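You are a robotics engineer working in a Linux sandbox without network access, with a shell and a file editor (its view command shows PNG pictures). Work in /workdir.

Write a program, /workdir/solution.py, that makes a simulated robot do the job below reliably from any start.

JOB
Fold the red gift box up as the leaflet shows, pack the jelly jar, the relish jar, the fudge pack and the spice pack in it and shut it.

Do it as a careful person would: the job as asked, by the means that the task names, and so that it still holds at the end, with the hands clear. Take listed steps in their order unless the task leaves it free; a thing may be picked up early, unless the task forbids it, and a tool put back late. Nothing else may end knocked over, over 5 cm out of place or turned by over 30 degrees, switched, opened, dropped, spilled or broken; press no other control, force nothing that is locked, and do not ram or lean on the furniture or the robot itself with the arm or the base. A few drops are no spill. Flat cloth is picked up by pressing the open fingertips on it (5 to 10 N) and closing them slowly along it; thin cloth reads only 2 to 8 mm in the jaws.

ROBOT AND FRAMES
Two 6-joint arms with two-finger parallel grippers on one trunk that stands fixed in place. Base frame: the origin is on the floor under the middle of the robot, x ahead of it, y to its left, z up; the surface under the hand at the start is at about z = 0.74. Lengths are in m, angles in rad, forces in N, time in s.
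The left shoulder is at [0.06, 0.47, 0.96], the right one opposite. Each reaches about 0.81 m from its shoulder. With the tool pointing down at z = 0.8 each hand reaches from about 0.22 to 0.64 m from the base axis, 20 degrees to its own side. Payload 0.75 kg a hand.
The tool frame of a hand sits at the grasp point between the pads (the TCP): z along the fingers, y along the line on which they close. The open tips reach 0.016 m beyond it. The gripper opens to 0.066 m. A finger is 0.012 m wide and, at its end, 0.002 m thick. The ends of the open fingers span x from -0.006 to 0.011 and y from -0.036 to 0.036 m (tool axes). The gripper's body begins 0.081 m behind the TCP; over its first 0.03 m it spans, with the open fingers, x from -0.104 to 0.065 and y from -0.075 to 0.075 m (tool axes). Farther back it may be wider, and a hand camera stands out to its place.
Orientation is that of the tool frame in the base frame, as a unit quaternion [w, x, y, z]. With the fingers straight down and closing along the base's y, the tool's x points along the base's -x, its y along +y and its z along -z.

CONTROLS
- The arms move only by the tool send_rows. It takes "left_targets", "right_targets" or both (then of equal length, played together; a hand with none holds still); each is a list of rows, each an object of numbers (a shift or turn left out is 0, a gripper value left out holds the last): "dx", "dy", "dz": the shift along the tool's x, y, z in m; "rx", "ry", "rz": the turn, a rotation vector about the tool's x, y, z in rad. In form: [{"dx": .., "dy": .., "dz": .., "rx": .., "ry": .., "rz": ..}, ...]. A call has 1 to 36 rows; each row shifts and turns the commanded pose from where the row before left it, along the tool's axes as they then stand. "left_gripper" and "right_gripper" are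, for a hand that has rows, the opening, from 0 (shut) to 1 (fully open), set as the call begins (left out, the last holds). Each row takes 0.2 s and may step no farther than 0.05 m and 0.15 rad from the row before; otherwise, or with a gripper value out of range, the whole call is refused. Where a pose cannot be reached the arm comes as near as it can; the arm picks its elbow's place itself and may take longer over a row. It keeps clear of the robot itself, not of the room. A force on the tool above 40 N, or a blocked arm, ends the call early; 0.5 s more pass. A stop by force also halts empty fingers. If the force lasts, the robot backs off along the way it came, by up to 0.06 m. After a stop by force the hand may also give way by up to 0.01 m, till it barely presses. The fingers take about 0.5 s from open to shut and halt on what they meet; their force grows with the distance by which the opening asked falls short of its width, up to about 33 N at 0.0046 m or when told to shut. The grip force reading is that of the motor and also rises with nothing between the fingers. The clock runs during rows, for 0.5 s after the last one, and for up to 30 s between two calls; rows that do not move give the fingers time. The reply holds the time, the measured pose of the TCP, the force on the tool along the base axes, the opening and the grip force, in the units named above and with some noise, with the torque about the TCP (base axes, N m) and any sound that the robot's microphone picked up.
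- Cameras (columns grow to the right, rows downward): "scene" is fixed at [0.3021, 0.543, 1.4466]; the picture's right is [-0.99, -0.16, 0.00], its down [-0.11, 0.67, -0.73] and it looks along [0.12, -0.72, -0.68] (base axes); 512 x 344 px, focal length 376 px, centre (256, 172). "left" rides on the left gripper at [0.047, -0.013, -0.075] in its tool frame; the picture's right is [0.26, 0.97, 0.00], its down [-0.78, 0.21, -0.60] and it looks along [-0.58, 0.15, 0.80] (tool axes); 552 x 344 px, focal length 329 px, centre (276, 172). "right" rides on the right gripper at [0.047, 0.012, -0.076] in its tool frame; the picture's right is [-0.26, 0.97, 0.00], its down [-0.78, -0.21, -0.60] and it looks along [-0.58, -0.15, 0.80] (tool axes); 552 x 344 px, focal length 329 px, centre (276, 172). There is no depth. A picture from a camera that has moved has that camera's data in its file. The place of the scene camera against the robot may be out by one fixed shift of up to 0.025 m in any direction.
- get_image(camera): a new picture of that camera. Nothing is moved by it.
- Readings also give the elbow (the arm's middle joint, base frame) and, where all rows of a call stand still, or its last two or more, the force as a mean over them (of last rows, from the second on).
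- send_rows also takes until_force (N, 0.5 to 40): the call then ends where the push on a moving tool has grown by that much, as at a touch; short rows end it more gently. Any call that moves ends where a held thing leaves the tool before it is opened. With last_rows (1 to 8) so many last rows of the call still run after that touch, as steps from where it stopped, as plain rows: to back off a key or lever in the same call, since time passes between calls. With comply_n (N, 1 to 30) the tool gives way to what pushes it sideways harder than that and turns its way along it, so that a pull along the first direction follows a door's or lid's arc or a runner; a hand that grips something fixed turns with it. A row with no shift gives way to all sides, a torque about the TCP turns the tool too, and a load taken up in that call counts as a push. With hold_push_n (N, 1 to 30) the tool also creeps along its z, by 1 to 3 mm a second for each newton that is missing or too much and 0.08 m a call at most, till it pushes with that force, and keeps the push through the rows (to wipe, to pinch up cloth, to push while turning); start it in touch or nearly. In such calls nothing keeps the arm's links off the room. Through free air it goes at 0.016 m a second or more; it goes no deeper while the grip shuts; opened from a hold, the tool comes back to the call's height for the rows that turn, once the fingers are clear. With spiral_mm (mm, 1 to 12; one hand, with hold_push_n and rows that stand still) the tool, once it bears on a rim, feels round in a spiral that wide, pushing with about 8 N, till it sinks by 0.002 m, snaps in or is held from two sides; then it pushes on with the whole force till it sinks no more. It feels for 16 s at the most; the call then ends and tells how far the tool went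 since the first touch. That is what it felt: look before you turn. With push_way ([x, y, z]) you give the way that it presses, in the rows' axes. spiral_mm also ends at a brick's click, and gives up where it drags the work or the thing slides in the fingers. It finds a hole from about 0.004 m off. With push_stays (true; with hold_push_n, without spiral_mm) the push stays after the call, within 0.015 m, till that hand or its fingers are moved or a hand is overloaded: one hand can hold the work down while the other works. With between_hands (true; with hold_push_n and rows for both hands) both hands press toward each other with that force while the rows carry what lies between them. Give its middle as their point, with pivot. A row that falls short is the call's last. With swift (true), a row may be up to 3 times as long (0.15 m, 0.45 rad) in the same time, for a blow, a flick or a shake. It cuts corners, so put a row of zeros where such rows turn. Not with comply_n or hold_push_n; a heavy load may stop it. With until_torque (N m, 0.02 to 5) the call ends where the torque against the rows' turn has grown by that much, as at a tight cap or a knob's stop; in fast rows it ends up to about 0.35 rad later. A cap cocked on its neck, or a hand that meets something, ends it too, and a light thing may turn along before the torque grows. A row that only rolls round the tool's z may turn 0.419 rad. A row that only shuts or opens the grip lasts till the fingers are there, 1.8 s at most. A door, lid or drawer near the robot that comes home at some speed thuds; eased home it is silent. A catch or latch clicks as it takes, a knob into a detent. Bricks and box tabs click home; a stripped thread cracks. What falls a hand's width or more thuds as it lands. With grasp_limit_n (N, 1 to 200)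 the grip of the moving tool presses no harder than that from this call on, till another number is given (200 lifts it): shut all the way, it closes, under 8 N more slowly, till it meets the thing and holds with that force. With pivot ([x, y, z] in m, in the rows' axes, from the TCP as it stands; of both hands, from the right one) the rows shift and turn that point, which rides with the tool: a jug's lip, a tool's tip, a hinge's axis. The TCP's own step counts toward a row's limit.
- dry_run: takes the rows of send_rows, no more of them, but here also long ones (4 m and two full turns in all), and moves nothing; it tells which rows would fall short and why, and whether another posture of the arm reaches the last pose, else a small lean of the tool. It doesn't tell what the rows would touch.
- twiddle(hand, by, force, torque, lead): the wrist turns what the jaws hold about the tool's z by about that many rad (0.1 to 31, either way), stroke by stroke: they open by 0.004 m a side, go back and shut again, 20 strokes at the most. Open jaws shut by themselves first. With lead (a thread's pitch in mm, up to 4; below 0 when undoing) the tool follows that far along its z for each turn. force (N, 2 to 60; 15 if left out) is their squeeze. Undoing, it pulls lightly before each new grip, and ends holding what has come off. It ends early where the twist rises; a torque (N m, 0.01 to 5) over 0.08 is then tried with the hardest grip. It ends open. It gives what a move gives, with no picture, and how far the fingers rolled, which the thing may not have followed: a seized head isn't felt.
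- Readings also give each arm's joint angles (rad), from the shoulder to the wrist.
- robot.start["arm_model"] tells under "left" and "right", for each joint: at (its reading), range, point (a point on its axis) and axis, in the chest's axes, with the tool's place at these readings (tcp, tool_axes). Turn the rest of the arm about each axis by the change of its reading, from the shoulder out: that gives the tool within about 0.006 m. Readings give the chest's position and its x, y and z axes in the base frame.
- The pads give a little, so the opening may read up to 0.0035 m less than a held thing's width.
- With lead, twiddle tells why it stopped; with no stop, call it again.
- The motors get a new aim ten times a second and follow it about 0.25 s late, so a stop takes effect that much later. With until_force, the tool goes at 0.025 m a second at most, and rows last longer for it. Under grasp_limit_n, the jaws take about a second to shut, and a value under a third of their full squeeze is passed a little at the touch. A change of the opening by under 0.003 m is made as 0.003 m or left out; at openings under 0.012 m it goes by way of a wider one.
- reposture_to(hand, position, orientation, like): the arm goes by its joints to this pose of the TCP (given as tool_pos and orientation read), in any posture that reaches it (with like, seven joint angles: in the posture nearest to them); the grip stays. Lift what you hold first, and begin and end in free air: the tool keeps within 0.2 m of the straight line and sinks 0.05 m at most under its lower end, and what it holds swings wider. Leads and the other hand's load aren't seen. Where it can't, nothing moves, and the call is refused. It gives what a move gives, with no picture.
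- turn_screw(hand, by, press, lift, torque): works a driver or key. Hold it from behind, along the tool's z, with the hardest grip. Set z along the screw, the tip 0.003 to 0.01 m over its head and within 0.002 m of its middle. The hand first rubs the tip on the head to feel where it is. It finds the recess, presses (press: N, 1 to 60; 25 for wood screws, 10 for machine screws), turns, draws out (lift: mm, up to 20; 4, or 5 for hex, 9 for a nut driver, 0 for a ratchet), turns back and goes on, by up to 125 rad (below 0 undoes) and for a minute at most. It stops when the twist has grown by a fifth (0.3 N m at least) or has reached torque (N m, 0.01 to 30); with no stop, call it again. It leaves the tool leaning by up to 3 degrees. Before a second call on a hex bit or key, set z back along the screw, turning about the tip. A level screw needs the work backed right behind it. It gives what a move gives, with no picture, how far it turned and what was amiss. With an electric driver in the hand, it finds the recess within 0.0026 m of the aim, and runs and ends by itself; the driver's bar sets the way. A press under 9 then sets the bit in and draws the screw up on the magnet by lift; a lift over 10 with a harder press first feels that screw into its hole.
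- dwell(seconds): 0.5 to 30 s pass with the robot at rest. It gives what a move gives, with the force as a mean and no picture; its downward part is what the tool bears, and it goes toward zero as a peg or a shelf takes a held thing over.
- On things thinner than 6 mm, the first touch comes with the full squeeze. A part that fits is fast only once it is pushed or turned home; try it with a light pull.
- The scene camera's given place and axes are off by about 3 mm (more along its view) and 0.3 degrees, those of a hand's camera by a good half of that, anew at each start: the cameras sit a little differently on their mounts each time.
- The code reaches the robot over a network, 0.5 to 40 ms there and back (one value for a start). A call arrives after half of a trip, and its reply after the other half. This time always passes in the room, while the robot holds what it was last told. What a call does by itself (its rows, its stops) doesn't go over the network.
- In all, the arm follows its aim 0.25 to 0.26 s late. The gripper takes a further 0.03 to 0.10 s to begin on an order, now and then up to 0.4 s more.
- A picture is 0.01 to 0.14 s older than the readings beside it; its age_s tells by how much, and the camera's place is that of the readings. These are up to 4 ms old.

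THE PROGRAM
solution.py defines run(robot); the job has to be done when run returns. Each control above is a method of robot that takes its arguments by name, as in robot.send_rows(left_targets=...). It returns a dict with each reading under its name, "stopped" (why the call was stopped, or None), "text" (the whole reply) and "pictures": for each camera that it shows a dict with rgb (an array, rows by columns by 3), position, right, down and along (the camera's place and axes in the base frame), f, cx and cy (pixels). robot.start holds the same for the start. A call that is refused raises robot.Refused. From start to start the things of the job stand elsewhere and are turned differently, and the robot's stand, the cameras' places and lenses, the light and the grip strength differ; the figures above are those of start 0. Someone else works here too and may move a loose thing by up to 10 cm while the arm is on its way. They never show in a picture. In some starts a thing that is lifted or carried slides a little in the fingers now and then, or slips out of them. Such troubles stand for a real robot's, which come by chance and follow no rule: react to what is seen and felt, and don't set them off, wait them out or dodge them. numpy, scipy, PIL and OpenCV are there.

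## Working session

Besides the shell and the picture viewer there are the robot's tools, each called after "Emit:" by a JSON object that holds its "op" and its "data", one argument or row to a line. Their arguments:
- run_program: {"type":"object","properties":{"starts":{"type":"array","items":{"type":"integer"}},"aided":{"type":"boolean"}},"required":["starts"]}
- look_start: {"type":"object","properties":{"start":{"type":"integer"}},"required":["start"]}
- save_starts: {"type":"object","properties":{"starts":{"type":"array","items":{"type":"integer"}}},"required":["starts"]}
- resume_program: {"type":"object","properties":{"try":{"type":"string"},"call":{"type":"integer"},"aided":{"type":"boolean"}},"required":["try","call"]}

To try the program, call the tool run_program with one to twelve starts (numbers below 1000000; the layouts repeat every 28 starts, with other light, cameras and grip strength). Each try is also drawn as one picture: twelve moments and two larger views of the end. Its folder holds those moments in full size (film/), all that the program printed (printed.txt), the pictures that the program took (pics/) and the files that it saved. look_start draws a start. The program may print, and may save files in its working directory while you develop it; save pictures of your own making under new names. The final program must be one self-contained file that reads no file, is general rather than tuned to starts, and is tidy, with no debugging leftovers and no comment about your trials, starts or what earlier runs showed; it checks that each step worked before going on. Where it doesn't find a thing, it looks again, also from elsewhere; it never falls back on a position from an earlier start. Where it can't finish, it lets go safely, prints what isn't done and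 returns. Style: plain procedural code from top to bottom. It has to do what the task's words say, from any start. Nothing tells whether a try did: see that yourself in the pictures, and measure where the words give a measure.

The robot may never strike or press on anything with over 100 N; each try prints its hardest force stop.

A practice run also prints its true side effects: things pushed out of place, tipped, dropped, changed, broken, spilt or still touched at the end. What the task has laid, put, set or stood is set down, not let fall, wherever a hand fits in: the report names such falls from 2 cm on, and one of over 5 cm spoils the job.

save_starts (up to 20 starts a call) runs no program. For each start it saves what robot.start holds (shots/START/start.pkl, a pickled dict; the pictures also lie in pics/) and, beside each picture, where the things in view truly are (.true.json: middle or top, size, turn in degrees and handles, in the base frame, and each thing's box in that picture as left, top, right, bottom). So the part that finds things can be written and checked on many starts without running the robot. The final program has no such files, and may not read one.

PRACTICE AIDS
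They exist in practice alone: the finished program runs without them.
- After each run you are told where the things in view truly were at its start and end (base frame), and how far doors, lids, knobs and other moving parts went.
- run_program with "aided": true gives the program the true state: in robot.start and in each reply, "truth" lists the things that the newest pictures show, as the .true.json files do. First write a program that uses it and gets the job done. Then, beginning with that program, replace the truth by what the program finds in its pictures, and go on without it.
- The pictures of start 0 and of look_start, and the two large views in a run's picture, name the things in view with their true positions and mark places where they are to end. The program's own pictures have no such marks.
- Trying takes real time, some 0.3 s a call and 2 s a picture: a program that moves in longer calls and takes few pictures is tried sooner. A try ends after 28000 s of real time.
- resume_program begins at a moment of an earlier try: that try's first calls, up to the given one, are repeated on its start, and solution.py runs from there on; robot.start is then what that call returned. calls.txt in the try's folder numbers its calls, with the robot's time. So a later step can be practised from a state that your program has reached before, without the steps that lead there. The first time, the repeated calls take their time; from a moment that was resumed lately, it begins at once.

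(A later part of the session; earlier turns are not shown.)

```bash
cd /workdir; ls; ls src dev runs; wc -l src/*.py dev/*.py; cat src/a_arm.py
```

```text
dev
pics
runs
shots
solution.py
src
start0
v
dev:
cal1.py
cal2.py
cal3.py
cal4.py
cal5.py
design.py
e2.py
e3.py
e4.py
e5.py
e6.py
e7.py
e8.py
e9.py
exp.py
geo.py
kin.py
lay.py
mk.py
mk.sh
mock.py
model.py
mont.py
rect.py
top.py
vis.py

runs:
003_start0
004_start0
005_start16
006_start16
007_start16
008_start16
009_start0
010_start0
011_start0
012_start0
012_start26
012_start8
013_start0
014_start0
015_start26
015_start3

src:
a_arm.py
b_see.py
d_fold.py
z_dev.py
  237 src/a_arm.py
  254 src/b_see.py
  142 src/d_fold.py
   67 src/z_dev.py
   45 dev/cal1.py
   20 dev/cal2.py
   48 dev/cal3.py
   55 dev/cal4.py
    6 dev/cal5.py
   49 dev/design.py
   19 dev/e2.py
   19 dev/e3.py
   24 dev/e4.py
   27 dev/e5.py
   25 dev/e6.py
   26 dev/e7.py
   21 dev/e8.py
   10 dev/e9.py
  100 dev/exp.py
   53 dev/geo.py
   40 dev/kin.py
   18 dev/lay.py
    8 dev/mk.py
   47 dev/mock.py
   21 dev/model.py
   17 dev/mont.py
   37 dev/rect.py
   13 dev/top.py
   86 dev/vis.py
 1534 total
"""Folds the roll-end gift box, packs two jars and two packs in it and shuts it.

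Box frame: the origin is under the middle of the floor, u points to the lid, v to the left, z up.
Moves for one hand are written with w, the distance toward that hand's own side, so they serve both.
"""
import cv2
import numpy as np
from scipy.spatial.transform import Rotation

HANDS = ('left', 'right')
SIDE = {'left': 1, 'right': -1}
OTHER = {'left': 'right', 'right': 'left'}
TABLE = 0.74
JOINTS = [0, 1, 3, 4, 5, 6]
FRICTION_LAG = np.array([2.8, 10.4, 0, 6.3, 2.8, 3.5, 3.3]) / 1000
FULL_GAP = 0.066
TIP = np.array([0.0038, 0, 0.016])

arm = {'left': {}, 'right': {}}
box = {'origin': None, 'axes': None, 'angles': {}}


class Stuck(Exception):
    """A step could not be done."""


# ---------------------------------------------------------------- geometry

def turn(vector):
    return cv2.Rodrigues(np.asarray(vector, float))[0]


def turn_between(R0, R1):
    return Rotation.from_matrix(R0.T @ R1).as_rotvec()


def unit(vector):
    return np.asarray(vector, float) / np.linalg.norm(vector)


def axes_from(z, y):
    z = unit(z)
    y = unit(y - z * np.dot(y, z))
    return np.column_stack([np.cross(y, z), y, z])


def yawed(degrees):
    return turn([0, 0, np.radians(degrees)])


def sin(degrees):
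    return np.sin(np.radians(degrees))


def cos(degrees):
    return np.cos(np.radians(degrees))


def lean(hand, ahead, inward, yaw=0):
    """Tool axes: pointing down and so many degrees ahead and inward, the hand's back yawed inward."""
    side = SIDE[hand]
    return axes_from([sin(ahead) / cos(ahead), -side * sin(inward) / cos(inward), -1], yawed(-side * yaw)[:, 1])


def at_tip(point, R, finger=0.0):
    """Tool pose that puts the fingertip lying `finger` along the tool's y at a point."""
    return np.asarray(point, float) - R @ (TIP + [0, finger, 0]), R


def in_box(hand, point, R, finger=0.0):
    """Like at_tip, for (u, w, z) and axes in the box frame; finger > 0 is the one on the hand's own side."""
    side = SIDE[hand]
    return at_tip(box['origin'] + box['axes'] @ (np.array(point) * [1, side, 1]), box['axes'] @ R, side * finger)


# ---------------------------------------------------------------- arms

def forward(hand, q):
    """Tool position and axes, and a point and the direction of each joint's axis."""
    model = arm[hand]['model']
    R, shift, points, axes = np.eye(3), arm[hand]['chest'], [], []
    for j in JOINTS:
        axis, point = unit(model['axis'][j]), np.array(model['point'][j])
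        points.append(R @ point + shift)
        axes.append(R @ axis)
        step = turn(axis * (q[j] - model['at'][j]))
        R, shift = R @ step, shift + R @ (point - step @ point)
    return R @ model['tcp'] + shift, R @ arm[hand]['tool_axes'], np.array(points), np.array(axes)


def inverse(hand, pose, q):
    """Joint angles near q for a tool pose, and the distance by which they miss it."""
    q = np.array(q, float)
    low, high = np.array(arm[hand]['model']['range']).T
    for _ in range(60):
        p, R, points, axes = forward(hand, q)
        miss = np.r_[pose[0] - p, 0.2 * R @ turn_between(R, pose[1])]
        if np.linalg.norm(miss) < 2e-5:
            break
        J = np.hstack([np.cross(axes, p - points), 0.2 * axes]).T
        step = J.T @ np.linalg.solve(J @ J.T + 1e-5 * np.eye(6), miss)
        q[JOINTS] += step * min(1, 0.3 / np.abs(step).max())
        q = np.clip(q, low + 0.03 * (high > low), high - 0.03 * (high > low))
    return q, np.linalg.norm(miss)


def posture(hand, pose):
    """Joint angles for a pose with the elbow up and the wrist bent down; None if there are none."""
    for roll in (0.0, 1.8, -1.8):
        q, miss = inverse(hand, pose, [0.7, 0.4, 0, 1.3, 0, 1.2, roll])
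        if miss < 0.001 and q[5] > 0 and abs(q[4]) < 2.3:
            return q
    return None


def read_pose(hand):
    reading = arm[hand]['reading']
    return np.array(reading['tool_pos']), Rotation.from_quat(np.roll(reading['orientation'], -1)).as_matrix()


def true_pose(hand):
    """The read pose, corrected by the joint offsets found with the hand's camera."""
    q = np.array(arm[hand]['reading']['joint angles'])
    p, R = forward(hand, q + arm[hand]['offsets'])[:2]
    return read_pose(hand)[0] + p - forward(hand, q)[0], R


def tip_in_box(hand, finger=0.0):
    p, R = true_pose(hand)
    side = SIDE[hand]
    return box['axes'].T @ (p + R @ (TIP + [0, side * finger, 0]) - box['origin']) * [1, side, 1]


def gap(hand):
    return arm[hand]['reading']['finger_gap']


def take_readings(reply):
    for hand in HANDS:
        for name in ('tool_pos', 'orientation', 'joint angles', 'finger_gap', 'wrist_force'):
            if f'{hand}_{name}' in reply:
                arm[hand]['reading'][name] = reply[f'{hand}_{name}']


def restart_from_reading(hand):
    state = arm[hand]
    state.update(command=read_pose(hand), goal=true_pose(hand), way=np.zeros(7))
    state['q'] = np.array(state['reading']['joint angles']) + state['offsets']


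def set_up(robot):
    for hand in HANDS:
        model = robot.start['arm_model'][hand]
        arm[hand].update(model=model, chest=np.array(robot.start['chest position']), reading={}, offsets=np.zeros(7),
                         tool_axes=Rotation.from_matrix(np.array(model['tool_axes']).T).as_matrix(), mount=np.zeros(6))
    take_readings(robot.start)
    for hand in HANDS:
        restart_from_reading(hand)


def line(start, end, step=0.035):
    rotation = turn_between(start[1], end[1])
    count = int(np.ceil(max(np.linalg.norm(end[0] - start[0]) / step, np.linalg.norm(rotation) / 0.12, 1)))
    return [(start[0] + (end[0] - start[0]) * s, start[1] @ turn(rotation * s)) for s in np.arange(1, count + 1) / count]


def through(hand, poses, step=0.035, start=None):
    """Rows of poses along straight lines through the given ones."""
    rows = [start or arm[hand]['goal']]
    for pose in poses:
        rows += line(rows[-1], pose, step)
    return rows[1:]


def swing(hand, pose, start=None):
    """Rows of poses along a straight line, the wrist turning the way that its joints allow."""
    start = start or arm[hand]['goal']
    q0, q1 = inverse(hand, start, arm[hand]['q'])[0], posture(hand, pose)
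    if q1 is None:
        raise Stuck(f'the {hand} hand cannot reach {np.round(pose[0], 2)}')
    shares = np.linspace(0, 1, 61)
    fine = [(start[0] + (pose[0] - start[0]) * s, forward(hand, q0 + (q1 - q0) * s)[1]) for s in shares]
    cost = np.cumsum([0] + [max(np.linalg.norm(b[0] - a[0]) / 0.04, np.linalg.norm(turn_between(a[1], b[1])) / 0.12, 1e-6)
                            for a, b in zip(fine, fine[1:])])
    marks = np.interp(np.linspace(0, cost[-1], int(np.ceil(cost[-1])) + 1)[1:-1], cost, shares)
    return [(start[0] + (pose[0] - start[0]) * s, forward(hand, q0 + (q1 - q0) * s)[1]) for s in marks] + [pose]


def rows_for(hand, poses):
    """Rows for true poses: the joint offsets are taken out and the joints' friction is led."""
    state, rows = arm[hand], []
    for pose in poses:
        q = inverse(hand, pose, state['q'])[0]
        state['way'] = np.clip(state['way'] + (q - state['q']) / 0.0015, -1, 1)
        p0, R0 = state['command']
        p, R = forward(hand, q - state['offsets'] + FRICTION_LAG * state['way'])[:2]
        shift, rotation = R0.T @ (p - p0), turn_between(R0, R)
        share = min(1, 0.0495 / (np.linalg.norm(shift) + 1e-9), 0.149 / (np.linalg.norm(rotation) + 1e-9))
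        rows.append(dict(zip(('dx', 'dy', 'dz', 'rx', 'ry', 'rz'), (share * np.r_[shift, rotation]).tolist())))
        state.update(q=q, goal=pose, command=(p0 + R0 @ shift * share, R0 @ turn(rotation * share)))
    return rows


def drive(robot, paths, gaps=None, **options):
    """Plays rows of poses for one hand or both, with the given finger gaps. True unless it was stopped."""
    count = max(len(poses) for poses in paths.values())
    for first in range(0, count, 36):
        call = dict(options)
        for hand, poses in paths.items():
            call[hand + '_targets'] = rows_for(hand, (poses + poses[-1:] * count)[first:min(count, first + 36)])
            if gaps and hand in gaps and first == 0:
                call[hand + '_gripper'] = float(np.clip(gaps[hand] / FULL_GAP, 0, 1))
        reply = robot.send_rows(**call)
        take_readings(reply)
        if reply['stopped'] or 'reach' in reply['text']:
            for hand in paths:
                restart_from_reading(hand)
            if reply['stopped']:
                return False
    return True


def move(robot, hand, poses, opening=None, step=0.035, **options):
    return drive(robot, {hand: through(hand, poses, step)}, None if opening is None else {hand: opening}, **options)


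def shifted(pose, shift):
    return pose[0] + shift, pose[1]


def raised(pose, height):
    return shifted(pose, [0, 0, height])


def wait(robot, seconds):
    take_readings(robot.dwell(seconds=seconds))
```

```bash
cd /workdir; cat src/b_see.py
```

```text
# ---------------------------------------------------------------- the box's shape

CARD = 0.003


def mirrored(points, along, across):
    return [(along * u, across * v) for u, v in points]


def both_sides(half):
    return half + mirrored(half, 1, -1)[::-1]


def blank_panels():
    """name: (parent, a point of the hinge, the way the flat panel runs from it, outline), in mm on the flat blank."""
    panels = {
        'floor': (None, (0, 0), (1, 0), both_sides([(-64, 98.3), (64, 98.3)])),
        'front': ('floor', (-64, 0), (-1, 0), both_sides([(-120, 3), (-123, 8), (-129, 10), (-129, 95), (-64, 95)])),
        'back': ('floor', (64, 0), (1, 0), both_sides([(64, 95), (129, 95)])),
        'lid': ('back', (129, 0), (1, 0), both_sides([(129, 87), (253.6, 87)])),
        'tuck': ('lid', (253.6, 0), (1, 0), both_sides([(253.6, 82.5), (298, 82.5), (306, 80), (312, 74), (314.5, 65)])),
    }
    ear = [(67, 95), (67, 151), (71, 154.5), (110, 154.5), (125, 129), (127.5, 95)]
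    wing = [(132, 87), (135, 100), (143, 113), (155, 125), (185, 142), (227.5, 142), (246.5, 87)]
    for hand, side in SIDE.items():
        for name, parent, hinge, along, points in (
                (' front ear', 'front', 95, -1, ear),
                (' back ear', 'back', 95, 1, ear),
                (' outer', 'floor', 98.3, 1, [(-65, 98.3), (-65, 163.2), (65, 163.2), (65, 98.3)]),
                (' top', hand + ' outer', 163.2, 1, [(-61, 163.2), (-61, 170), (61, 170), (61, 163.2)]),
                (' inner', hand + ' top', 170, 1, [(-61, 170), (-58.5, 233.5), (58.5, 233.5), (61, 170)]),
                (' wing', 'lid', 87, 1, wing)):
            panels[hand + name] = (parent, (0, side * hinge), (0, side), mirrored(points, along, side))
    return panels


def edge_samples(outline):
    """Points every 4 mm round both faces of a panel, each followed by the edge's direction."""
    samples = []
    for a, b in zip(outline, np.roll(outline, -1, 0)):
        count = max(1, int(np.linalg.norm(b - a) / 0.004))
        samples += [[*(a + (b - a) * (k + 0.5) / count), z, *unit(b - a), 0] for k in range(count) for z in (0, CARD)]
    return np.array(samples)


PANELS = blank_panels()
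OUTLINES = {name: np.array(panel[3]) / 1000 for name, panel in PANELS.items()}
EDGES = {name: edge_samples(outline) for name, outline in OUTLINES.items()}


def placements(origin, axes, angles):
    """For each panel: the turn and shift that take it from the flat blank to its place, and its hinge's point and axis."""
    placed = {'floor': (axes, origin, None, None)}
    for name, (parent, hinge, way, _) in PANELS.items():
        if parent:
            R, shift = placed[parent][:2]
            point, axis = np.array([hinge[0] / 1000, hinge[1] / 1000, CARD / 2]), np.array([way[1], -way[0], 0.0])
            fold = turn(axis * np.radians(angles.get(name, 0.0)))
            placed[name] = (R @ fold, shift + R @ (point - fold @ point), R @ point + shift, R @ axis)
    return placed


def face(name, placed, z=CARD / 2):
    return np.c_[OUTLINES[name], np.full(len(OUTLINES[name]), z)] @ placed[name][0].T + placed[name][1]


# ---------------------------------------------------------------- pictures

FINGER = np.array([[-1, 0, 16], [8.6, 0, 16], [-1, 1, 16], [8.6, 1, 16], [-17, 18, -24], [18, 18, -24], [-27, 6, -50], [23, 6, -44],
                   [-27, 26, -50], [23, 25, -44], [-30, 7, -60], [28, 7, -56], [-30, 27, -60], [28, 27, -56]]) / 1000


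def project(view, points):
    local = (points - view['place']) @ view['axes']
    return local[..., :2] / np.maximum(local[..., 2:], 1e-3) * view['f'] + view['centre']


def sample(image, pixels):
    flat = pixels.astype(np.float32).reshape(len(pixels), -1, 2)
    return cv2.remap(image, flat[..., 0], flat[..., 1], cv2.INTER_LINEAR).reshape(pixels.shape[:-1] + image.shape[2:])


def disc(size):
    return cv2.getStructuringElement(cv2.MORPH_ELLIPSE, (size, size))


def take_view(robot, camera):
    """A picture with its camera's place, how red each pixel is, and where the robot hides the view."""
    picture = robot.get_image(camera=camera)['pictures'][camera]
    rgb = cv2.GaussianBlur(picture['rgb'].astype(np.float32), (0, 0), 0.8)
    axes = Rotation.from_matrix(np.column_stack([picture['right'], picture['down'], picture['along']])).as_matrix()
    view = dict(camera=camera, rgb=rgb, place=np.array(picture['position']), axes=axes, f=picture['f'],
                centre=np.array([picture['cx'], picture['cy']]) - 0.5,
                red=(rgb[..., 0] - 2 * rgb[..., 1] + rgb[..., 2]) / (rgb.sum(2) + 30))
    hidden = cv2.dilate(cv2.morphologyEx(np.uint8(rgb[..., 0] < 45), cv2.MORPH_OPEN, disc(7)), disc(7))
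    if camera in HANDS:
        p, R = read_pose(camera)
        fingers = np.zeros_like(hidden)
        for side in (1, -1):
            pixels = project(view, ((FINGER + [0, gap(camera) / 2, 0]) * [1, side, 1]) @ R.T + p)
            cv2.fillConvexPoly(fingers, cv2.convexHull(np.int32(pixels)), 1)
        hidden |= cv2.dilate(fingers, disc(25))
        q = np.array(arm[camera]['reading']['joint angles'])
        p, R = forward(camera, q)[:2]
        view.update(q=q, on_tool=(R.T @ (view['place'] - p), R.T @ axes))
        place_camera(view)
    view['hidden'] = hidden.astype(np.float32)
    return view


def place_camera(view):
    """Sets a hand camera's true place; gives how it shifts and turns with the joint offsets and the mount."""
    state = arm[view['camera']]
    p, R, points, axes = forward(view['camera'], view['q'] + state['offsets'])
    view['place'] = p + R @ (view['on_tool'][0] + state['mount'][:3])
    view['axes'] = R @ turn(state['mount'][3:]) @ view['on_tool'][1]
    return np.hstack([np.hstack([np.cross(axes, view['place'] - points), axes]).T, np.kron(np.eye(2), R)])


def paint(mask, view, polygon, value=1):
    local, kept = (polygon - view['place']) @ view['axes'], []
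    for a, b in zip(local, np.roll(local, -1, 0)):
        if a[2] > 0.01:
            kept.append(a)
        if (a[2] > 0.01) != (b[2] > 0.01):
            kept.append(a + (b - a) * (0.01 - a[2]) / (b[2] - a[2]))
    if len(kept) > 2:
        kept = np.array(kept)
        cv2.fillPoly(mask, [np.int32(np.round(8 * (kept[:, :2] / kept[:, 2:] * view['f'] + view['centre'])))], value, shift=3)


def rim(view, placed):
    """The points of the box's edges that bound it in a view: place, pixel, outward normal and panel."""
    mask = np.zeros(view['red'].shape, np.uint8)
    for name in PANELS:
        for z in (0, CARD):
            paint(mask, view, face(name, placed, z))
    mask = cv2.morphologyEx(mask, cv2.MORPH_CLOSE, np.ones((3, 3))).astype(np.float32)
    points = np.vstack([EDGES[name][:, :3] @ placed[name][0].T + placed[name][1] for name in PANELS])
    ways = np.vstack([EDGES[name][:, 3:] @ placed[name][0].T for name in PANELS])
    panels = np.repeat(list(PANELS), [len(EDGES[name]) for name in PANELS])
    pixels = project(view, points)
    along = project(view, points + 1e-3 * ways) - pixels
    normals = along[:, ::-1] * [1, -1] / (np.linalg.norm(along, axis=1, keepdims=True) + 1e-9)
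    step = sample(mask, pixels + 1.5 * normals) - sample(mask, pixels - 1.5 * normals)
    normals[step > 0] *= -1
    keep = (np.abs(step) > 0.6) & (sample(mask, pixels + 4 * normals) < 0.3) & ((points - view['place']) @ view['axes'][:, 2] > 0.03)
    keep &= ((pixels > 3) & (pixels < np.array(mask.shape[::-1]) - 4)).all(1) & (sample(view['hidden'], pixels) < 0.1)
    return points[keep], pixels[keep], normals[keep], panels[keep]


def seek_edges(view, pixels, normals, reach):
    """How far along each normal the red ends, and whether it does within reach."""
    steps = np.arange(-reach - 3, reach + 3.1)
    probes = pixels[:, None] + steps[None, :, None] * normals[:, None]
    red, unseen = sample(view['red'], probes), sample(1 - view['hidden'], probes) < 0.9
    fall = (red[:, :-4] + red[:, 1:-3] - red[:, 3:-1] - red[:, 4:]) / 2
    fall[unseen[:, :-4] | unseen[:, 4:]] = 0
    steps = steps[2:-2]
    best = np.argmax((fall * (1 - 0.5 * (steps / reach) ** 2))[:, 1:-1], 1) + 1
    before, peak, after = (fall[np.arange(len(pixels)), best + k] for k in (-1, 0, 1))
    fraction = np.clip(0.5 * (before - after) / np.minimum(before - 2 * peak + after, -1e-6), -1, 1)
    return steps[best] + fraction, (peak > 0.08) & (before > 0) & (after > 0)


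def pixel_gradient(view, points, normals):
    """How each pixel moves along its normal as its point moves."""
    local = (points - view['place']) @ view['axes']
    gradient = np.c_[normals, -(normals * local[:, :2]).sum(1) / local[:, 2]] * view['f'] / local[:, 2:]
    return gradient @ view['axes'].T


def robust_step(J, errors, reach, state, spread):
    """Gauss-Newton step with outliers weighted down; the state is held to zero with the given spread."""
    prior, step = np.diag(1 / np.square(spread)), np.zeros(len(state))
    for round_ in range(6):
        scale = max(reach / 6, 1) * (2 if round_ < 2 else 1)
        weights = 1 / (1 + ((errors - J @ step) / scale) ** 2) ** 2 / max(reach / 5, 1) ** 2 / 16
        step = np.linalg.solve(J.T @ (weights[:, None] * J) + prior, J.T @ (weights * errors) - prior @ state)
    return step


def rough_blank(views):
    """Place and yaw of the flat blank, from the red that the views show on the table."""
    cell = 0.005
    x, y = np.meshgrid(np.arange(-0.25, 0.85, cell), np.arange(-0.7, 0.7, cell), indexing='ij')
    table, votes = np.stack([x, y, np.full_like(x, TABLE)], -1), np.zeros(x.shape, np.float32)
    for view in views:
        red = view['red'] > 0.22
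        wood = ~red & (view['rgb'][..., 0] > 1.3 * view['rgb'][..., 2])
        vote = (np.float32(red) - wood) * (1 - view['hidden'])
        votes += sample(vote, project(view, table)) * ((table - view['place']) @ view['axes'][:, 2] > 0.02)
    best = (-np.inf,)
    for yaw in range(-48, 49, 2):
        pattern = np.zeros((141, 141), np.float32)
        for outline in OUTLINES.values():
            cv2.fillPoly(pattern, [np.int32(np.round((outline @ yawed(yaw)[:2, :2].T / cell + 70)[:, ::-1]))], 1)
        scores = cv2.matchTemplate(votes, pattern, cv2.TM_CCORR)
        i, j = np.unravel_index(scores.argmax(), scores.shape)
        if scores[i, j] > best[0]:
            best = (scores[i, j], table[i + 70, j + 70], yawed(yaw))
    return best[1:]


def fit_arms(views, reaches):
    """Fits the flat blank's place, both arms' joint offsets and the cameras' mounts to the views.
    Gives, for each view, the share of the blank's rim that lies where it should."""
    spread = np.array([0.05, 0.05, 0.2] + 2 * ([0.012, 0.008, 0.012, 0.04, 0.04, 0.04] + [0.0012] * 3 + [0.003] * 3))
    columns = {'left': slice(3, 15), 'right': slice(15, 27)}
    for reach in reaches:
        placed, rows, errors, shares = placements(box['origin'], box['axes'], {}), [], [], []
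        for view in views:
            motion = place_camera(view)
            points, pixels, normals, _ = rim(view, placed)
            if len(points) < 10:
                continue
            error, found = seek_edges(view, pixels, normals, reach)
            gradient, J = pixel_gradient(view, points, normals), np.zeros((len(points), 27))
            J[:, :3] = np.c_[gradient[:, :2], np.cross(points - box['origin'], gradient)[:, 2]]
            J[:, columns[view['camera']]] = -np.c_[gradient, np.cross(points - view['place'], gradient)] @ motion
            rows.append(J[found])
            errors.append(error[found])
            shares.append(np.mean(found & (np.abs(error) < 2)))
        if not rows:
            return [0]
        state = np.concatenate([np.zeros(3)] + [np.r_[arm[hand]['offsets'][JOINTS], arm[hand]['mount']] for hand in HANDS])
        step = robust_step(np.vstack(rows), np.concatenate(errors), reach, state, spread)
        box.update(origin=box['origin'] + [*step[:2], 0], axes=turn([0, 0, step[2]]) @ box['axes'])
        for hand in HANDS:
            arm[hand]['offsets'][JOINTS] += step[columns[hand]][:6]
            arm[hand]['mount'] += step[columns[hand]][6:]
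    return shares


SURVEY = [(0.33, 0.19, 1.00, -20, 0, 10), (0.27, 0.26, 0.96, -25, 30, 10), (0.41, 0.20, 0.91, 10, 35, -10),
          (0.36, 0.12, 0.88, 30, 15, 10), (0.47, 0.13, 0.90, 15, 0, 135), (0.29, 0.22, 0.94, 25, -10, 130)]


def survey(robot):
    """Finds the blank and, with it as a target, where the hands truly are. Gives the views."""
    views = []
    for x, w, z, *angles in SURVEY:
        poses = {hand: (np.array([x, SIDE[hand] * w, z]), lean(hand, *angles)) for hand in HANDS}
        drive(robot, {hand: swing(hand, poses[hand]) + [poses[hand]] for hand in HANDS}, dict.fromkeys(HANDS, FULL_GAP))
        views += [take_view(robot, hand) for hand in HANDS]
    box['origin'], box['axes'] = rough_blank(views[:4])
    fit_arms(views[:4], (40, 40, 25, 12))
    shares = fit_arms(views, (40, 25, 12, 8, 5, 4, 3))
    for hand in HANDS:
        arm[hand]['q'] = arm[hand]['q'] + arm[hand]['offsets']
        arm[hand]['goal'] = forward(hand, arm[hand]['q'])[:2]
    return views, shares
```

```bash
cd /workdir; cat src/d_fold.py src/z_dev.py dev/e9.py dev/mk.py dev/mock.py
```

```text
# ---------------------------------------------------------------- basic moves

FLAT_PLACE, WORK_PLACE = np.array([0.28, 0.0, TABLE]), np.array([0.39, 0.0, TABLE])


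def way_to(hand, poses, height=0.10):
    """Rows that rise, cross to above the first pose and then go through all of them."""
    goal = arm[hand]['goal']
    up = raised(goal, max(0, TABLE + height - goal[0][2]))
    above = raised(poses[0], max(0, TABLE + height - poses[0][0][2]))
    return line(goal, up) + swing(hand, above, up) + through(hand, poses, start=above)


def pressing(hand, pose, depth=0.007, height=0.10):
    """Rows that set the fingertips on the card at a pose and press."""
    return way_to(hand, [raised(pose, 0.012)], height) + line(raised(pose, 0.012), raised(pose, -depth), 0.005)


def from_shoulder(hand, point, yaw=None):
    """Tool axes that lean away from the hand's shoulder, the more the farther off the point is."""
    away = (point - forward(hand, arm[hand]['q'])[2][1]) * [1, 1, 0]
    tilt = np.interp(np.linalg.norm(away), [0.42, 0.7], [5, 33])
    return turn(np.cross(unit(away), [0, 0, np.radians(tilt)])) @ axes_from([0, 0, -1], np.cross([0, 0, 1], away) if yaw is None else yawed(yaw)[:, 1])


def rest_pose(hand):
    return np.array([0.30, SIDE[hand] * 0.27, 0.92]), lean(hand, 5, 5, 45)


def hold_at(hand, u, w):
    """Rows that press the shut fingertips on the card at a point of the box frame."""
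    point = box['origin'] + box['axes'] @ [u, SIDE[hand] * w, CARD]
    return pressing(hand, at_tip(point, from_shoulder(hand, point)))


def drag(robot, place, rigid):
    """Slides the box square to a place under the pressed fingertips of both hands."""
    start = box['origin'], box['axes']
    count = int(np.ceil(max(np.linalg.norm(place - start[0]) / 0.012, np.linalg.norm(turn_between(start[1], np.eye(3))) / 0.05)))
    paths = {}
    for hand in HANDS:
        p, R = arm[hand]['goal']
        tip, paths[hand] = p + R @ TIP, []
        for share in np.arange(1, count + 1) / count:
            spin = turn(share * turn_between(start[1], np.eye(3)))
            point = start[0] + (place - start[0]) * share + spin @ (tip - start[0])
            paths[hand].append(at_tip(point, spin @ R if rigid else from_shoulder(hand, point)))
    drive(robot, {hand: rows + rows[-1:] + line(rows[-1], raised(rows[-1], 0.02), 0.008) for hand, rows in paths.items()})
    box.update(origin=place, axes=np.eye(3))


def hold_side(hand, w=0.185, height=0.08):
    """Rows that press both open fingertips on the hand's flat side flap."""
    return pressing(hand, in_box(hand, (0.0, w, CARD), lean(hand, 0, 33, 90)), 0.009, height)


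def arc(hinge, way, radius, angle):
    """A point of a flap that lay flat from its hinge in a direction (u, w), now folded up by an angle."""
    return np.array([*(np.array(hinge) + np.array(way) * radius * cos(angle)), CARD / 2 + radius * sin(angle)])


def prise(robot, hand, hinge, way, length, R, finger, angle):
    """Lifts a flat flap by pressing a fingertip against its edge, and lets it spring back."""
    def tip(radius, a, z=None):
        point = arc(hinge, way, radius, a)
        return in_box(hand, point if z is None else [*point[:2], z], R, finger)
    down = way_to(hand, [tip(length + 0.008, 0, 0.012)], 0.07) + line(tip(length + 0.008, 0, 0.012), tip(length + 0.008, 0, 0.0005), 0.004)
    drive(robot, {hand: down}, {hand: FULL_GAP})
    say('  down', hand, finger)
    move(robot, hand, [tip(length - 0.006, 0, 0.0005)], step=0.004)
    say('  butt', hand, finger)
    move(robot, hand, [tip(length - 0.005, a) for a in np.arange(4, angle + 1, 4)])
    say('  up', hand, finger)
    move(robot, hand, [tip(length + 0.012, angle)], step=0.008)
    say('  off', hand, finger)


# ---------------------------------------------------------------- folding

def wing_grip(hand, back, lid, wing, droop=0):
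    """The pose that holds the hand's lid wing with the creases at these angles."""
    side = SIDE[hand]
    R, shift = placements(box['origin'], box['axes'], {'back': back, 'lid': lid, hand + ' wing': wing})[hand + ' wing'][:2]
    return at_tip(R @ [0.2, side * 0.112, CARD / 2] + shift, R @ axes_from([-sin(droop), -side * cos(droop), 0], [0, 0, -side]))


def raise_back(robot, hand, over, lid, seconds):
    """Folds the back wall up, using a wing of the lid as a handle."""
    other = OTHER[hand]
    drive(robot, {other: hold_at(other, 0.205, 0.075), hand: way_to(hand, [rest_pose(hand)])}, {other: 0})
    cheat()
    prise(robot, hand, (0.205, 0.087), (0, 1), 0.055, lean(hand, 10, 12), 0.033, 64)
    grip = wing_grip(hand, 0, 0, 38)
    before = shifted(grip, -0.045 * grip[1][:, 2])
    drive(robot, {other: hold_side(other), hand: through(hand, [raised(before, 0.02), before])}, {other: FULL_GAP, hand: 0.03})
    cheat()
    grip = wing_grip(hand, 0, 0, 38)
    move(robot, hand, [grip], step=0.012)
    say('  at wing', hand)
    move(robot, hand, [grip, grip], 0)
    say('  pinched', hand)
    stages = np.array([(0, 0, 38, 0), (25, -20, 36, 0), (50, -35, 28, 0), (90, -48, 12, 10), (130, lid + 5, 0, 25), (over, lid, -15, 25)])
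    for a, b in zip(stages, stages[1:]):
        M['angles'] = (lambda s: dict(zip(('back', 'lid', hand + ' wing'), a + (b - a) * s))) if 'M' in globals() else None
        move(robot, hand, [wing_grip(hand, *(a + (b - a) * s)) for s in np.linspace(0, 1, 8)[1:]])
        say('  fold %s' % b, hand)
    snap(robot, 'scene', other)
    wait(robot, seconds)
    a, b = stages[-1], np.array([88, -25, 0, 15])
    M['angles'] = (lambda s: dict(zip(('back', 'lid', hand + ' wing'), a + (b - a) * s))) if 'M' in globals() else None
    move(robot, hand, [wing_grip(hand, *(a + (b - a) * s)) for s in np.linspace(0, 1, 12)[1:]])
    say('  return', hand)
    box['angles'] = {'back': 88, 'lid': -25}
    grip = arm[hand]['goal']
    move(robot, hand, [grip, grip, shifted(grip, -0.06 * grip[1][:, 2])], FULL_GAP)
    say('  let go', hand)


def raise_front(robot, hand, over, seconds):
    other = OTHER[hand]
    drive(robot, {other: pressing(other, in_box(other, (-0.01, 0.015, CARD), lean(other, 3, 30, 175)), height=0.13)}, {other: 0})
    cheat()
    hinge, way = (-0.064, 0.045), (-1, 0)
    prise(robot, hand, hinge, way, 0.065, lean(hand, 8, 15, 90), -0.033, 56)
    box['angles']['front'] = 24
    drive(robot, {other: hold_side(other, height=0.13)}, {other: FULL_GAP})
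    cheat()
    R = lean(hand, 8, 15, 90)
    poses = [in_box(hand, arc(hinge, way, r, a), R, -0.033) for r, a in ((0.077, 40), (0.074, 10), (0.053, 10))]
    for a in np.arange(over, 14, -7)[::-1]:
        s = np.clip((a - 50) / 90, 0, 1)
        poses.append(in_box(hand, arc((-0.064, 0.045 - 0.045 * s), way, 0.053, a), lean(hand, 8 + 22 * s, 15 - 12 * s, 90), -0.033))
    M['angles'] = (lambda s: dict(box['angles'], front=28 + 130 * max(0, s * 1.2 - .2))) if 'M' in globals() else None
    move(robot, hand, poses)
    say('  over', hand, -0.033)
    snap(robot, 'scene', other)
    wait(robot, seconds)
    box['angles']['front'] = 88
    move(robot, hand, poses[:-15:-2] + [raised(poses[-13], 0.05)])
    say('  let go', hand)


# ================= development wrapper
import pickle, base64, time, copy
np.set_printoptions(precision=4, suppress=True, linewidth=200)
TRUTH, DEV = {}, dict(calls=0, clock=0, seen=[], log=[], verbose=False, marks={})
SHORT = {'red gift box': 'floor', 'front wall': 'front', 'back wall': 'back', 'tuck flap': 'tuck'}
def short(n):
    n = n.replace('red gift box ', ''); n = SHORT.get(n, n)
    return n.replace('outer wall', 'outer').replace('inner wall', 'inner').replace('wall top', 'top').replace('lid wing', 'wing')
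def note(r):
    t = r.get('truth') or []
    if isinstance(t, dict): t = t['things']
    for x in t: TRUTH[short(x['name'])] = x
    DEV['seen'] = [short(x['name']) for x in t]
    DEV['clock'] = r.get('clock', DEV['clock'])
class Spy:
    def __init__(self, robot):
        self.robot = robot; self.start = robot.start; self.Refused = robot.Refused; note(robot.start)
    def __getattr__(self, name):
        def call(**k):
            r = getattr(self.robot, name)(**k); DEV['calls'] += 1; note(r)
            if name == 'get_image':
                DEV['log'].append(dict(n=DEV['calls'], cam=k['camera'], pic=r['pictures'][k['camera']], arm=copy.deepcopy(arm), box=copy.deepcopy(box), truth=copy.deepcopy(TRUTH), seen=list(DEV['seen'])))
            else:
                extra = [l for l in r['text'].split('\n') if not l.startswith(('left_', 'right_', 'chest', 'clock', 'left joints', 'right joints', 'stops so far'))]
                if extra and name != 'dwell': print('   ! call', DEV['calls'], r['stopped'], extra)
            return r
        return call
def state():
    b = TRUTH.get('floor')
    s = ' '.join('%s=%.0f%s' % (''.join(w[0] for w in n.split()) if ' ' in n else n, TRUTH[n]['now'], '' if n in DEV['seen'] else '?') for n in PANELS if n in TRUTH and abs(TRUTH[n].get('now', 0)) > 1.5)
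    return s + (' | %.0f %.0f %.0f y%.0f t%s%s' % (*np.array(b['centre']) * 1000, b['yaw'] + 90, b['tilt'], '' if 'floor' in DEV['seen'] else '?') if b else '')
def say(label, hand=None, finger=0.0):
    print('%d %.0fs' % (DEV['calls'], DEV['clock']), label, *([np.round(tip_in_box(hand, finger) * 1000, 1), 'g%.1f' % (gap(hand) * 1000)] if hand else []), state())
def truth_box():
    b = TRUTH['floor']; yaw = (b['yaw'] + 180) % 180 - 90
    return np.array([*b['centre'][:2], TABLE]), yawed(yaw)
def cheat():
    o, B = truth_box(); d, turned = DEV['bias']
    box.update(origin=o + d, axes=turned @ B, angles={n: TRUTH[n].get('now', 0) for n in PANELS if n in TRUTH})
def mark(name):
    DEV['marks'][name] = dict(calls=DEV['calls'], arm=copy.deepcopy(arm), box=copy.deepcopy(box), truth=copy.deepcopy(TRUTH), bias=DEV.get('bias'), more=copy.deepcopy(globals().get('items')))
    say('== ' + name)
def restore(blob):
    m = pickle.loads(base64.b64decode(blob)); arm.update(m['arm']); box.update(m['box']); DEV.update(calls=m['calls'], bias=m['bias'])
    for k, v in m['truth'].items(): TRUTH.setdefault(k, v)
    if m['more']: items.update(m['more'])
def snap(robot, *cams):
    for c in cams: robot.get_image(camera=c)
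def dev_survey(robot):
    set_up(robot); t = time.process_time()
    views, shares = survey(robot); o, B = truth_box()
    DEV['bias'] = box['origin'] - o, box['axes'] @ B.T
    print('cal', np.round(shares, 2), 'bias', np.round(DEV['bias'][0] * 1000, 1), np.degrees(turn_between(B, box['axes'])[2]).round(2), 'cpu %.1f' % (time.process_time() - t))
    for h in HANDS: print('   ', np.round(arm[h]['offsets'][JOINTS] * 1000), np.round(arm[h]['mount'] * 1000, 1))
    return views
def run(robot):
    robot = Spy(robot)
    try:
        if RESUME: restore(RESUME)
        experiment(robot)
    except Stuck as e:
        print('STUCK', e)
    finally:
        pickle.dump(DEV['marks'], open('marks.pkl', 'wb'))
        for l in DEV['log']: l['pic'] = dict(l['pic'], rgb=cv2.imencode('.png', l['pic']['rgb'])[1])
        pickle.dump(DEV['log'], open('log.pkl', 'wb'))
M = globals().get('M', {})
def experiment(robot):
    dev_survey(robot); snap(robot, 'scene'); mark('survey')
    fold(robot)
def fold(robot):
    over, secs = {0: (155, 15), 1: (165, 15)}[int(box['origin'][0] < 0.298)]
    drive(robot, {h: hold_at(h, 0.11, 0.095) for h in HANDS}, dict.fromkeys(HANDS, 0)); drag(robot, FLAT_PLACE, False); cheat(); mark('dragged')
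    raise_back(robot, 'left', over, -60, secs); snap(robot, 'scene'); mark('back')
    cheat(); drive(robot, {'left': hold_side('left')}); drag(robot, WORK_PLACE, True); cheat(); mark('work')
    raise_front(robot, 'right', over, secs); snap(robot, 'scene'); mark('front')
import sys, glob, pickle, base64
# mk.py experiment.py [run mark]
src=''.join(open(f).read() for f in sorted(glob.glob('/workdir/src/*.py')))+'\n'+open('/workdir/dev/'+sys.argv[1]).read()
blob=None
if len(sys.argv)>2:
    d=sorted(glob.glob(f'/workdir/runs/{sys.argv[2]}*'))[0]; m=pickle.load(open(d+'/marks.pkl','rb'))[sys.argv[3]]
    blob=base64.b64encode(pickle.dumps(m)).decode(); print('resume',d,m['calls'])
open('/workdir/solution.py','w').write(src+'\nRESUME = %r\nFROM = %r\n'%(blob,sys.argv[3] if blob else None))
"""Offline dry run of solution.py: checks reach, joint steps and clearances (hands, table, platform, box at box['angles'])."""
import sys, json, pickle, numpy as np
G={}; exec(open('/workdir/solution.py').read(),G); globals().update({k:v for k,v in G.items() if not k.startswith('__')})
frame=axes_from
exec(open('/workdir/dev/geo.py').read())
def parts(h,pose=None,g=None,q=None):
    out=hand_parts(h,*(pose or arm[h]['goal']),gap(h) if g is None else g)
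    pts=forward(h,arm[h]['q'] if q is None else q)[2]; out['fore']=cyl(pts[2],pts[4],0.035); out['upper']=cyl(pts[1],pts[2],0.045); return out
def panels(angles=None):
    pl=placements(box['origin'],box['axes'],box['angles'] if angles is None else angles)
    return {n:np.vstack([face(n,pl,0),face(n,pl,CARD)]) for n in PANELS}
def show(scenes,eyes=((-.25,-.45,.45),(0.0,0,.75),(.05,.6,.25))):
    rows=[np.hstack([draw(s,box['origin']+e,box['origin']+[0.03,0,.06],size=(480,340),f=620) for e in eyes]) for s in scenes]
    Image.fromarray(np.vstack(rows)).save('/workdir/v/a.png')
def scene(angles=None): return [(panels(angles),(220,60,50)),(parts('left'),(90,130,200)),(parts('right'),(90,180,110)),({'p':PLAT},(150,150,150))]
M=dict(time=0,last=None,scenes=[])
def warn(*a):
    key=str([x for x in a if isinstance(x,str)])
    if key!=M['last']: print('   ?',*a)
    M['last']=key; M['n']=M.get('n',0)+1
    if M['n']>60: sys.exit()
def fake_drive(robot,paths,gaps=None,**o):
    n=max(len(p) for p in paths.values()); M['time']+=0.2*n+0.5
    for h in gaps or {}: arm[h]['reading']['finger_gap']=gaps[h]
    worst={}
    for i in range(n):
        for h,ps in paths.items():
            pose=ps[min(i,len(ps)-1)]; q,miss=inverse(h,pose,arm[h]['q'])
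            if miss>0.001: warn('unreachable',h,pose[0],round(miss,4),q)
            if np.abs(q-arm[h]['q']).max()>0.4: warn('jump',h,q,arm[h]['q'])
            if abs(q[5])<0.25: worst[(h,'q5','')]=min(worst.get((h,'q5',''),(99,)),(round(abs(q[5])*100),i))
            arm[h].update(q=q,goal=pose); arm[h]['reading'].update({'joint angles':q,'tool_pos':forward(h,q)[0]})
        P={h:parts(h) for h in HANDS}; found=[('hands',)+c for c in clear(P['left'],P['right'],0.015)]
        for h in paths:
            found+=[(h,)+c for c in clear(P[h],{'plat':PLAT},0.012)]
            found+=[(h,k,'table',round((v[:,2].min()-TABLE)*1000)) for k,v in P[h].items() if k[:2] not in('f+','f-') and v[:,2].min()<TABLE+0.008]
            found+=[(h,)+c for c in clear({k:v for k,v in P[h].items() if k[:2] not in('f+','f-')},panels(M['angles'](i/max(n-1,1)) if M.get('angles') else None),0.008)]
        for f in found: worst[f[:3]]=min(worst.get(f[:3],(99,)),(f[3],i))
    M['angles']=None
    if worst: print('   ? %d rows'%n,'; '.join('%s %s/%s %d@%d'%(*k,*v) for k,v in worst.items()))
    return True
class Fake:
    def __init__(s): s.start=pickle.load(open('/workdir/shots/0/start.pkl','rb'))
    def dwell(s,seconds): M['time']+=seconds; return {}
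    def get_image(s,camera): return {}
robot=Fake(); set_up(robot); G['drive']=drive=fake_drive; G['cheat']=lambda:None; G['say']=lambda l,*a:print('%.0fs'%M['time'],l); G['mark']=G['say']
box.update(origin=np.array([0.28,0,TABLE]),axes=np.eye(3))
```

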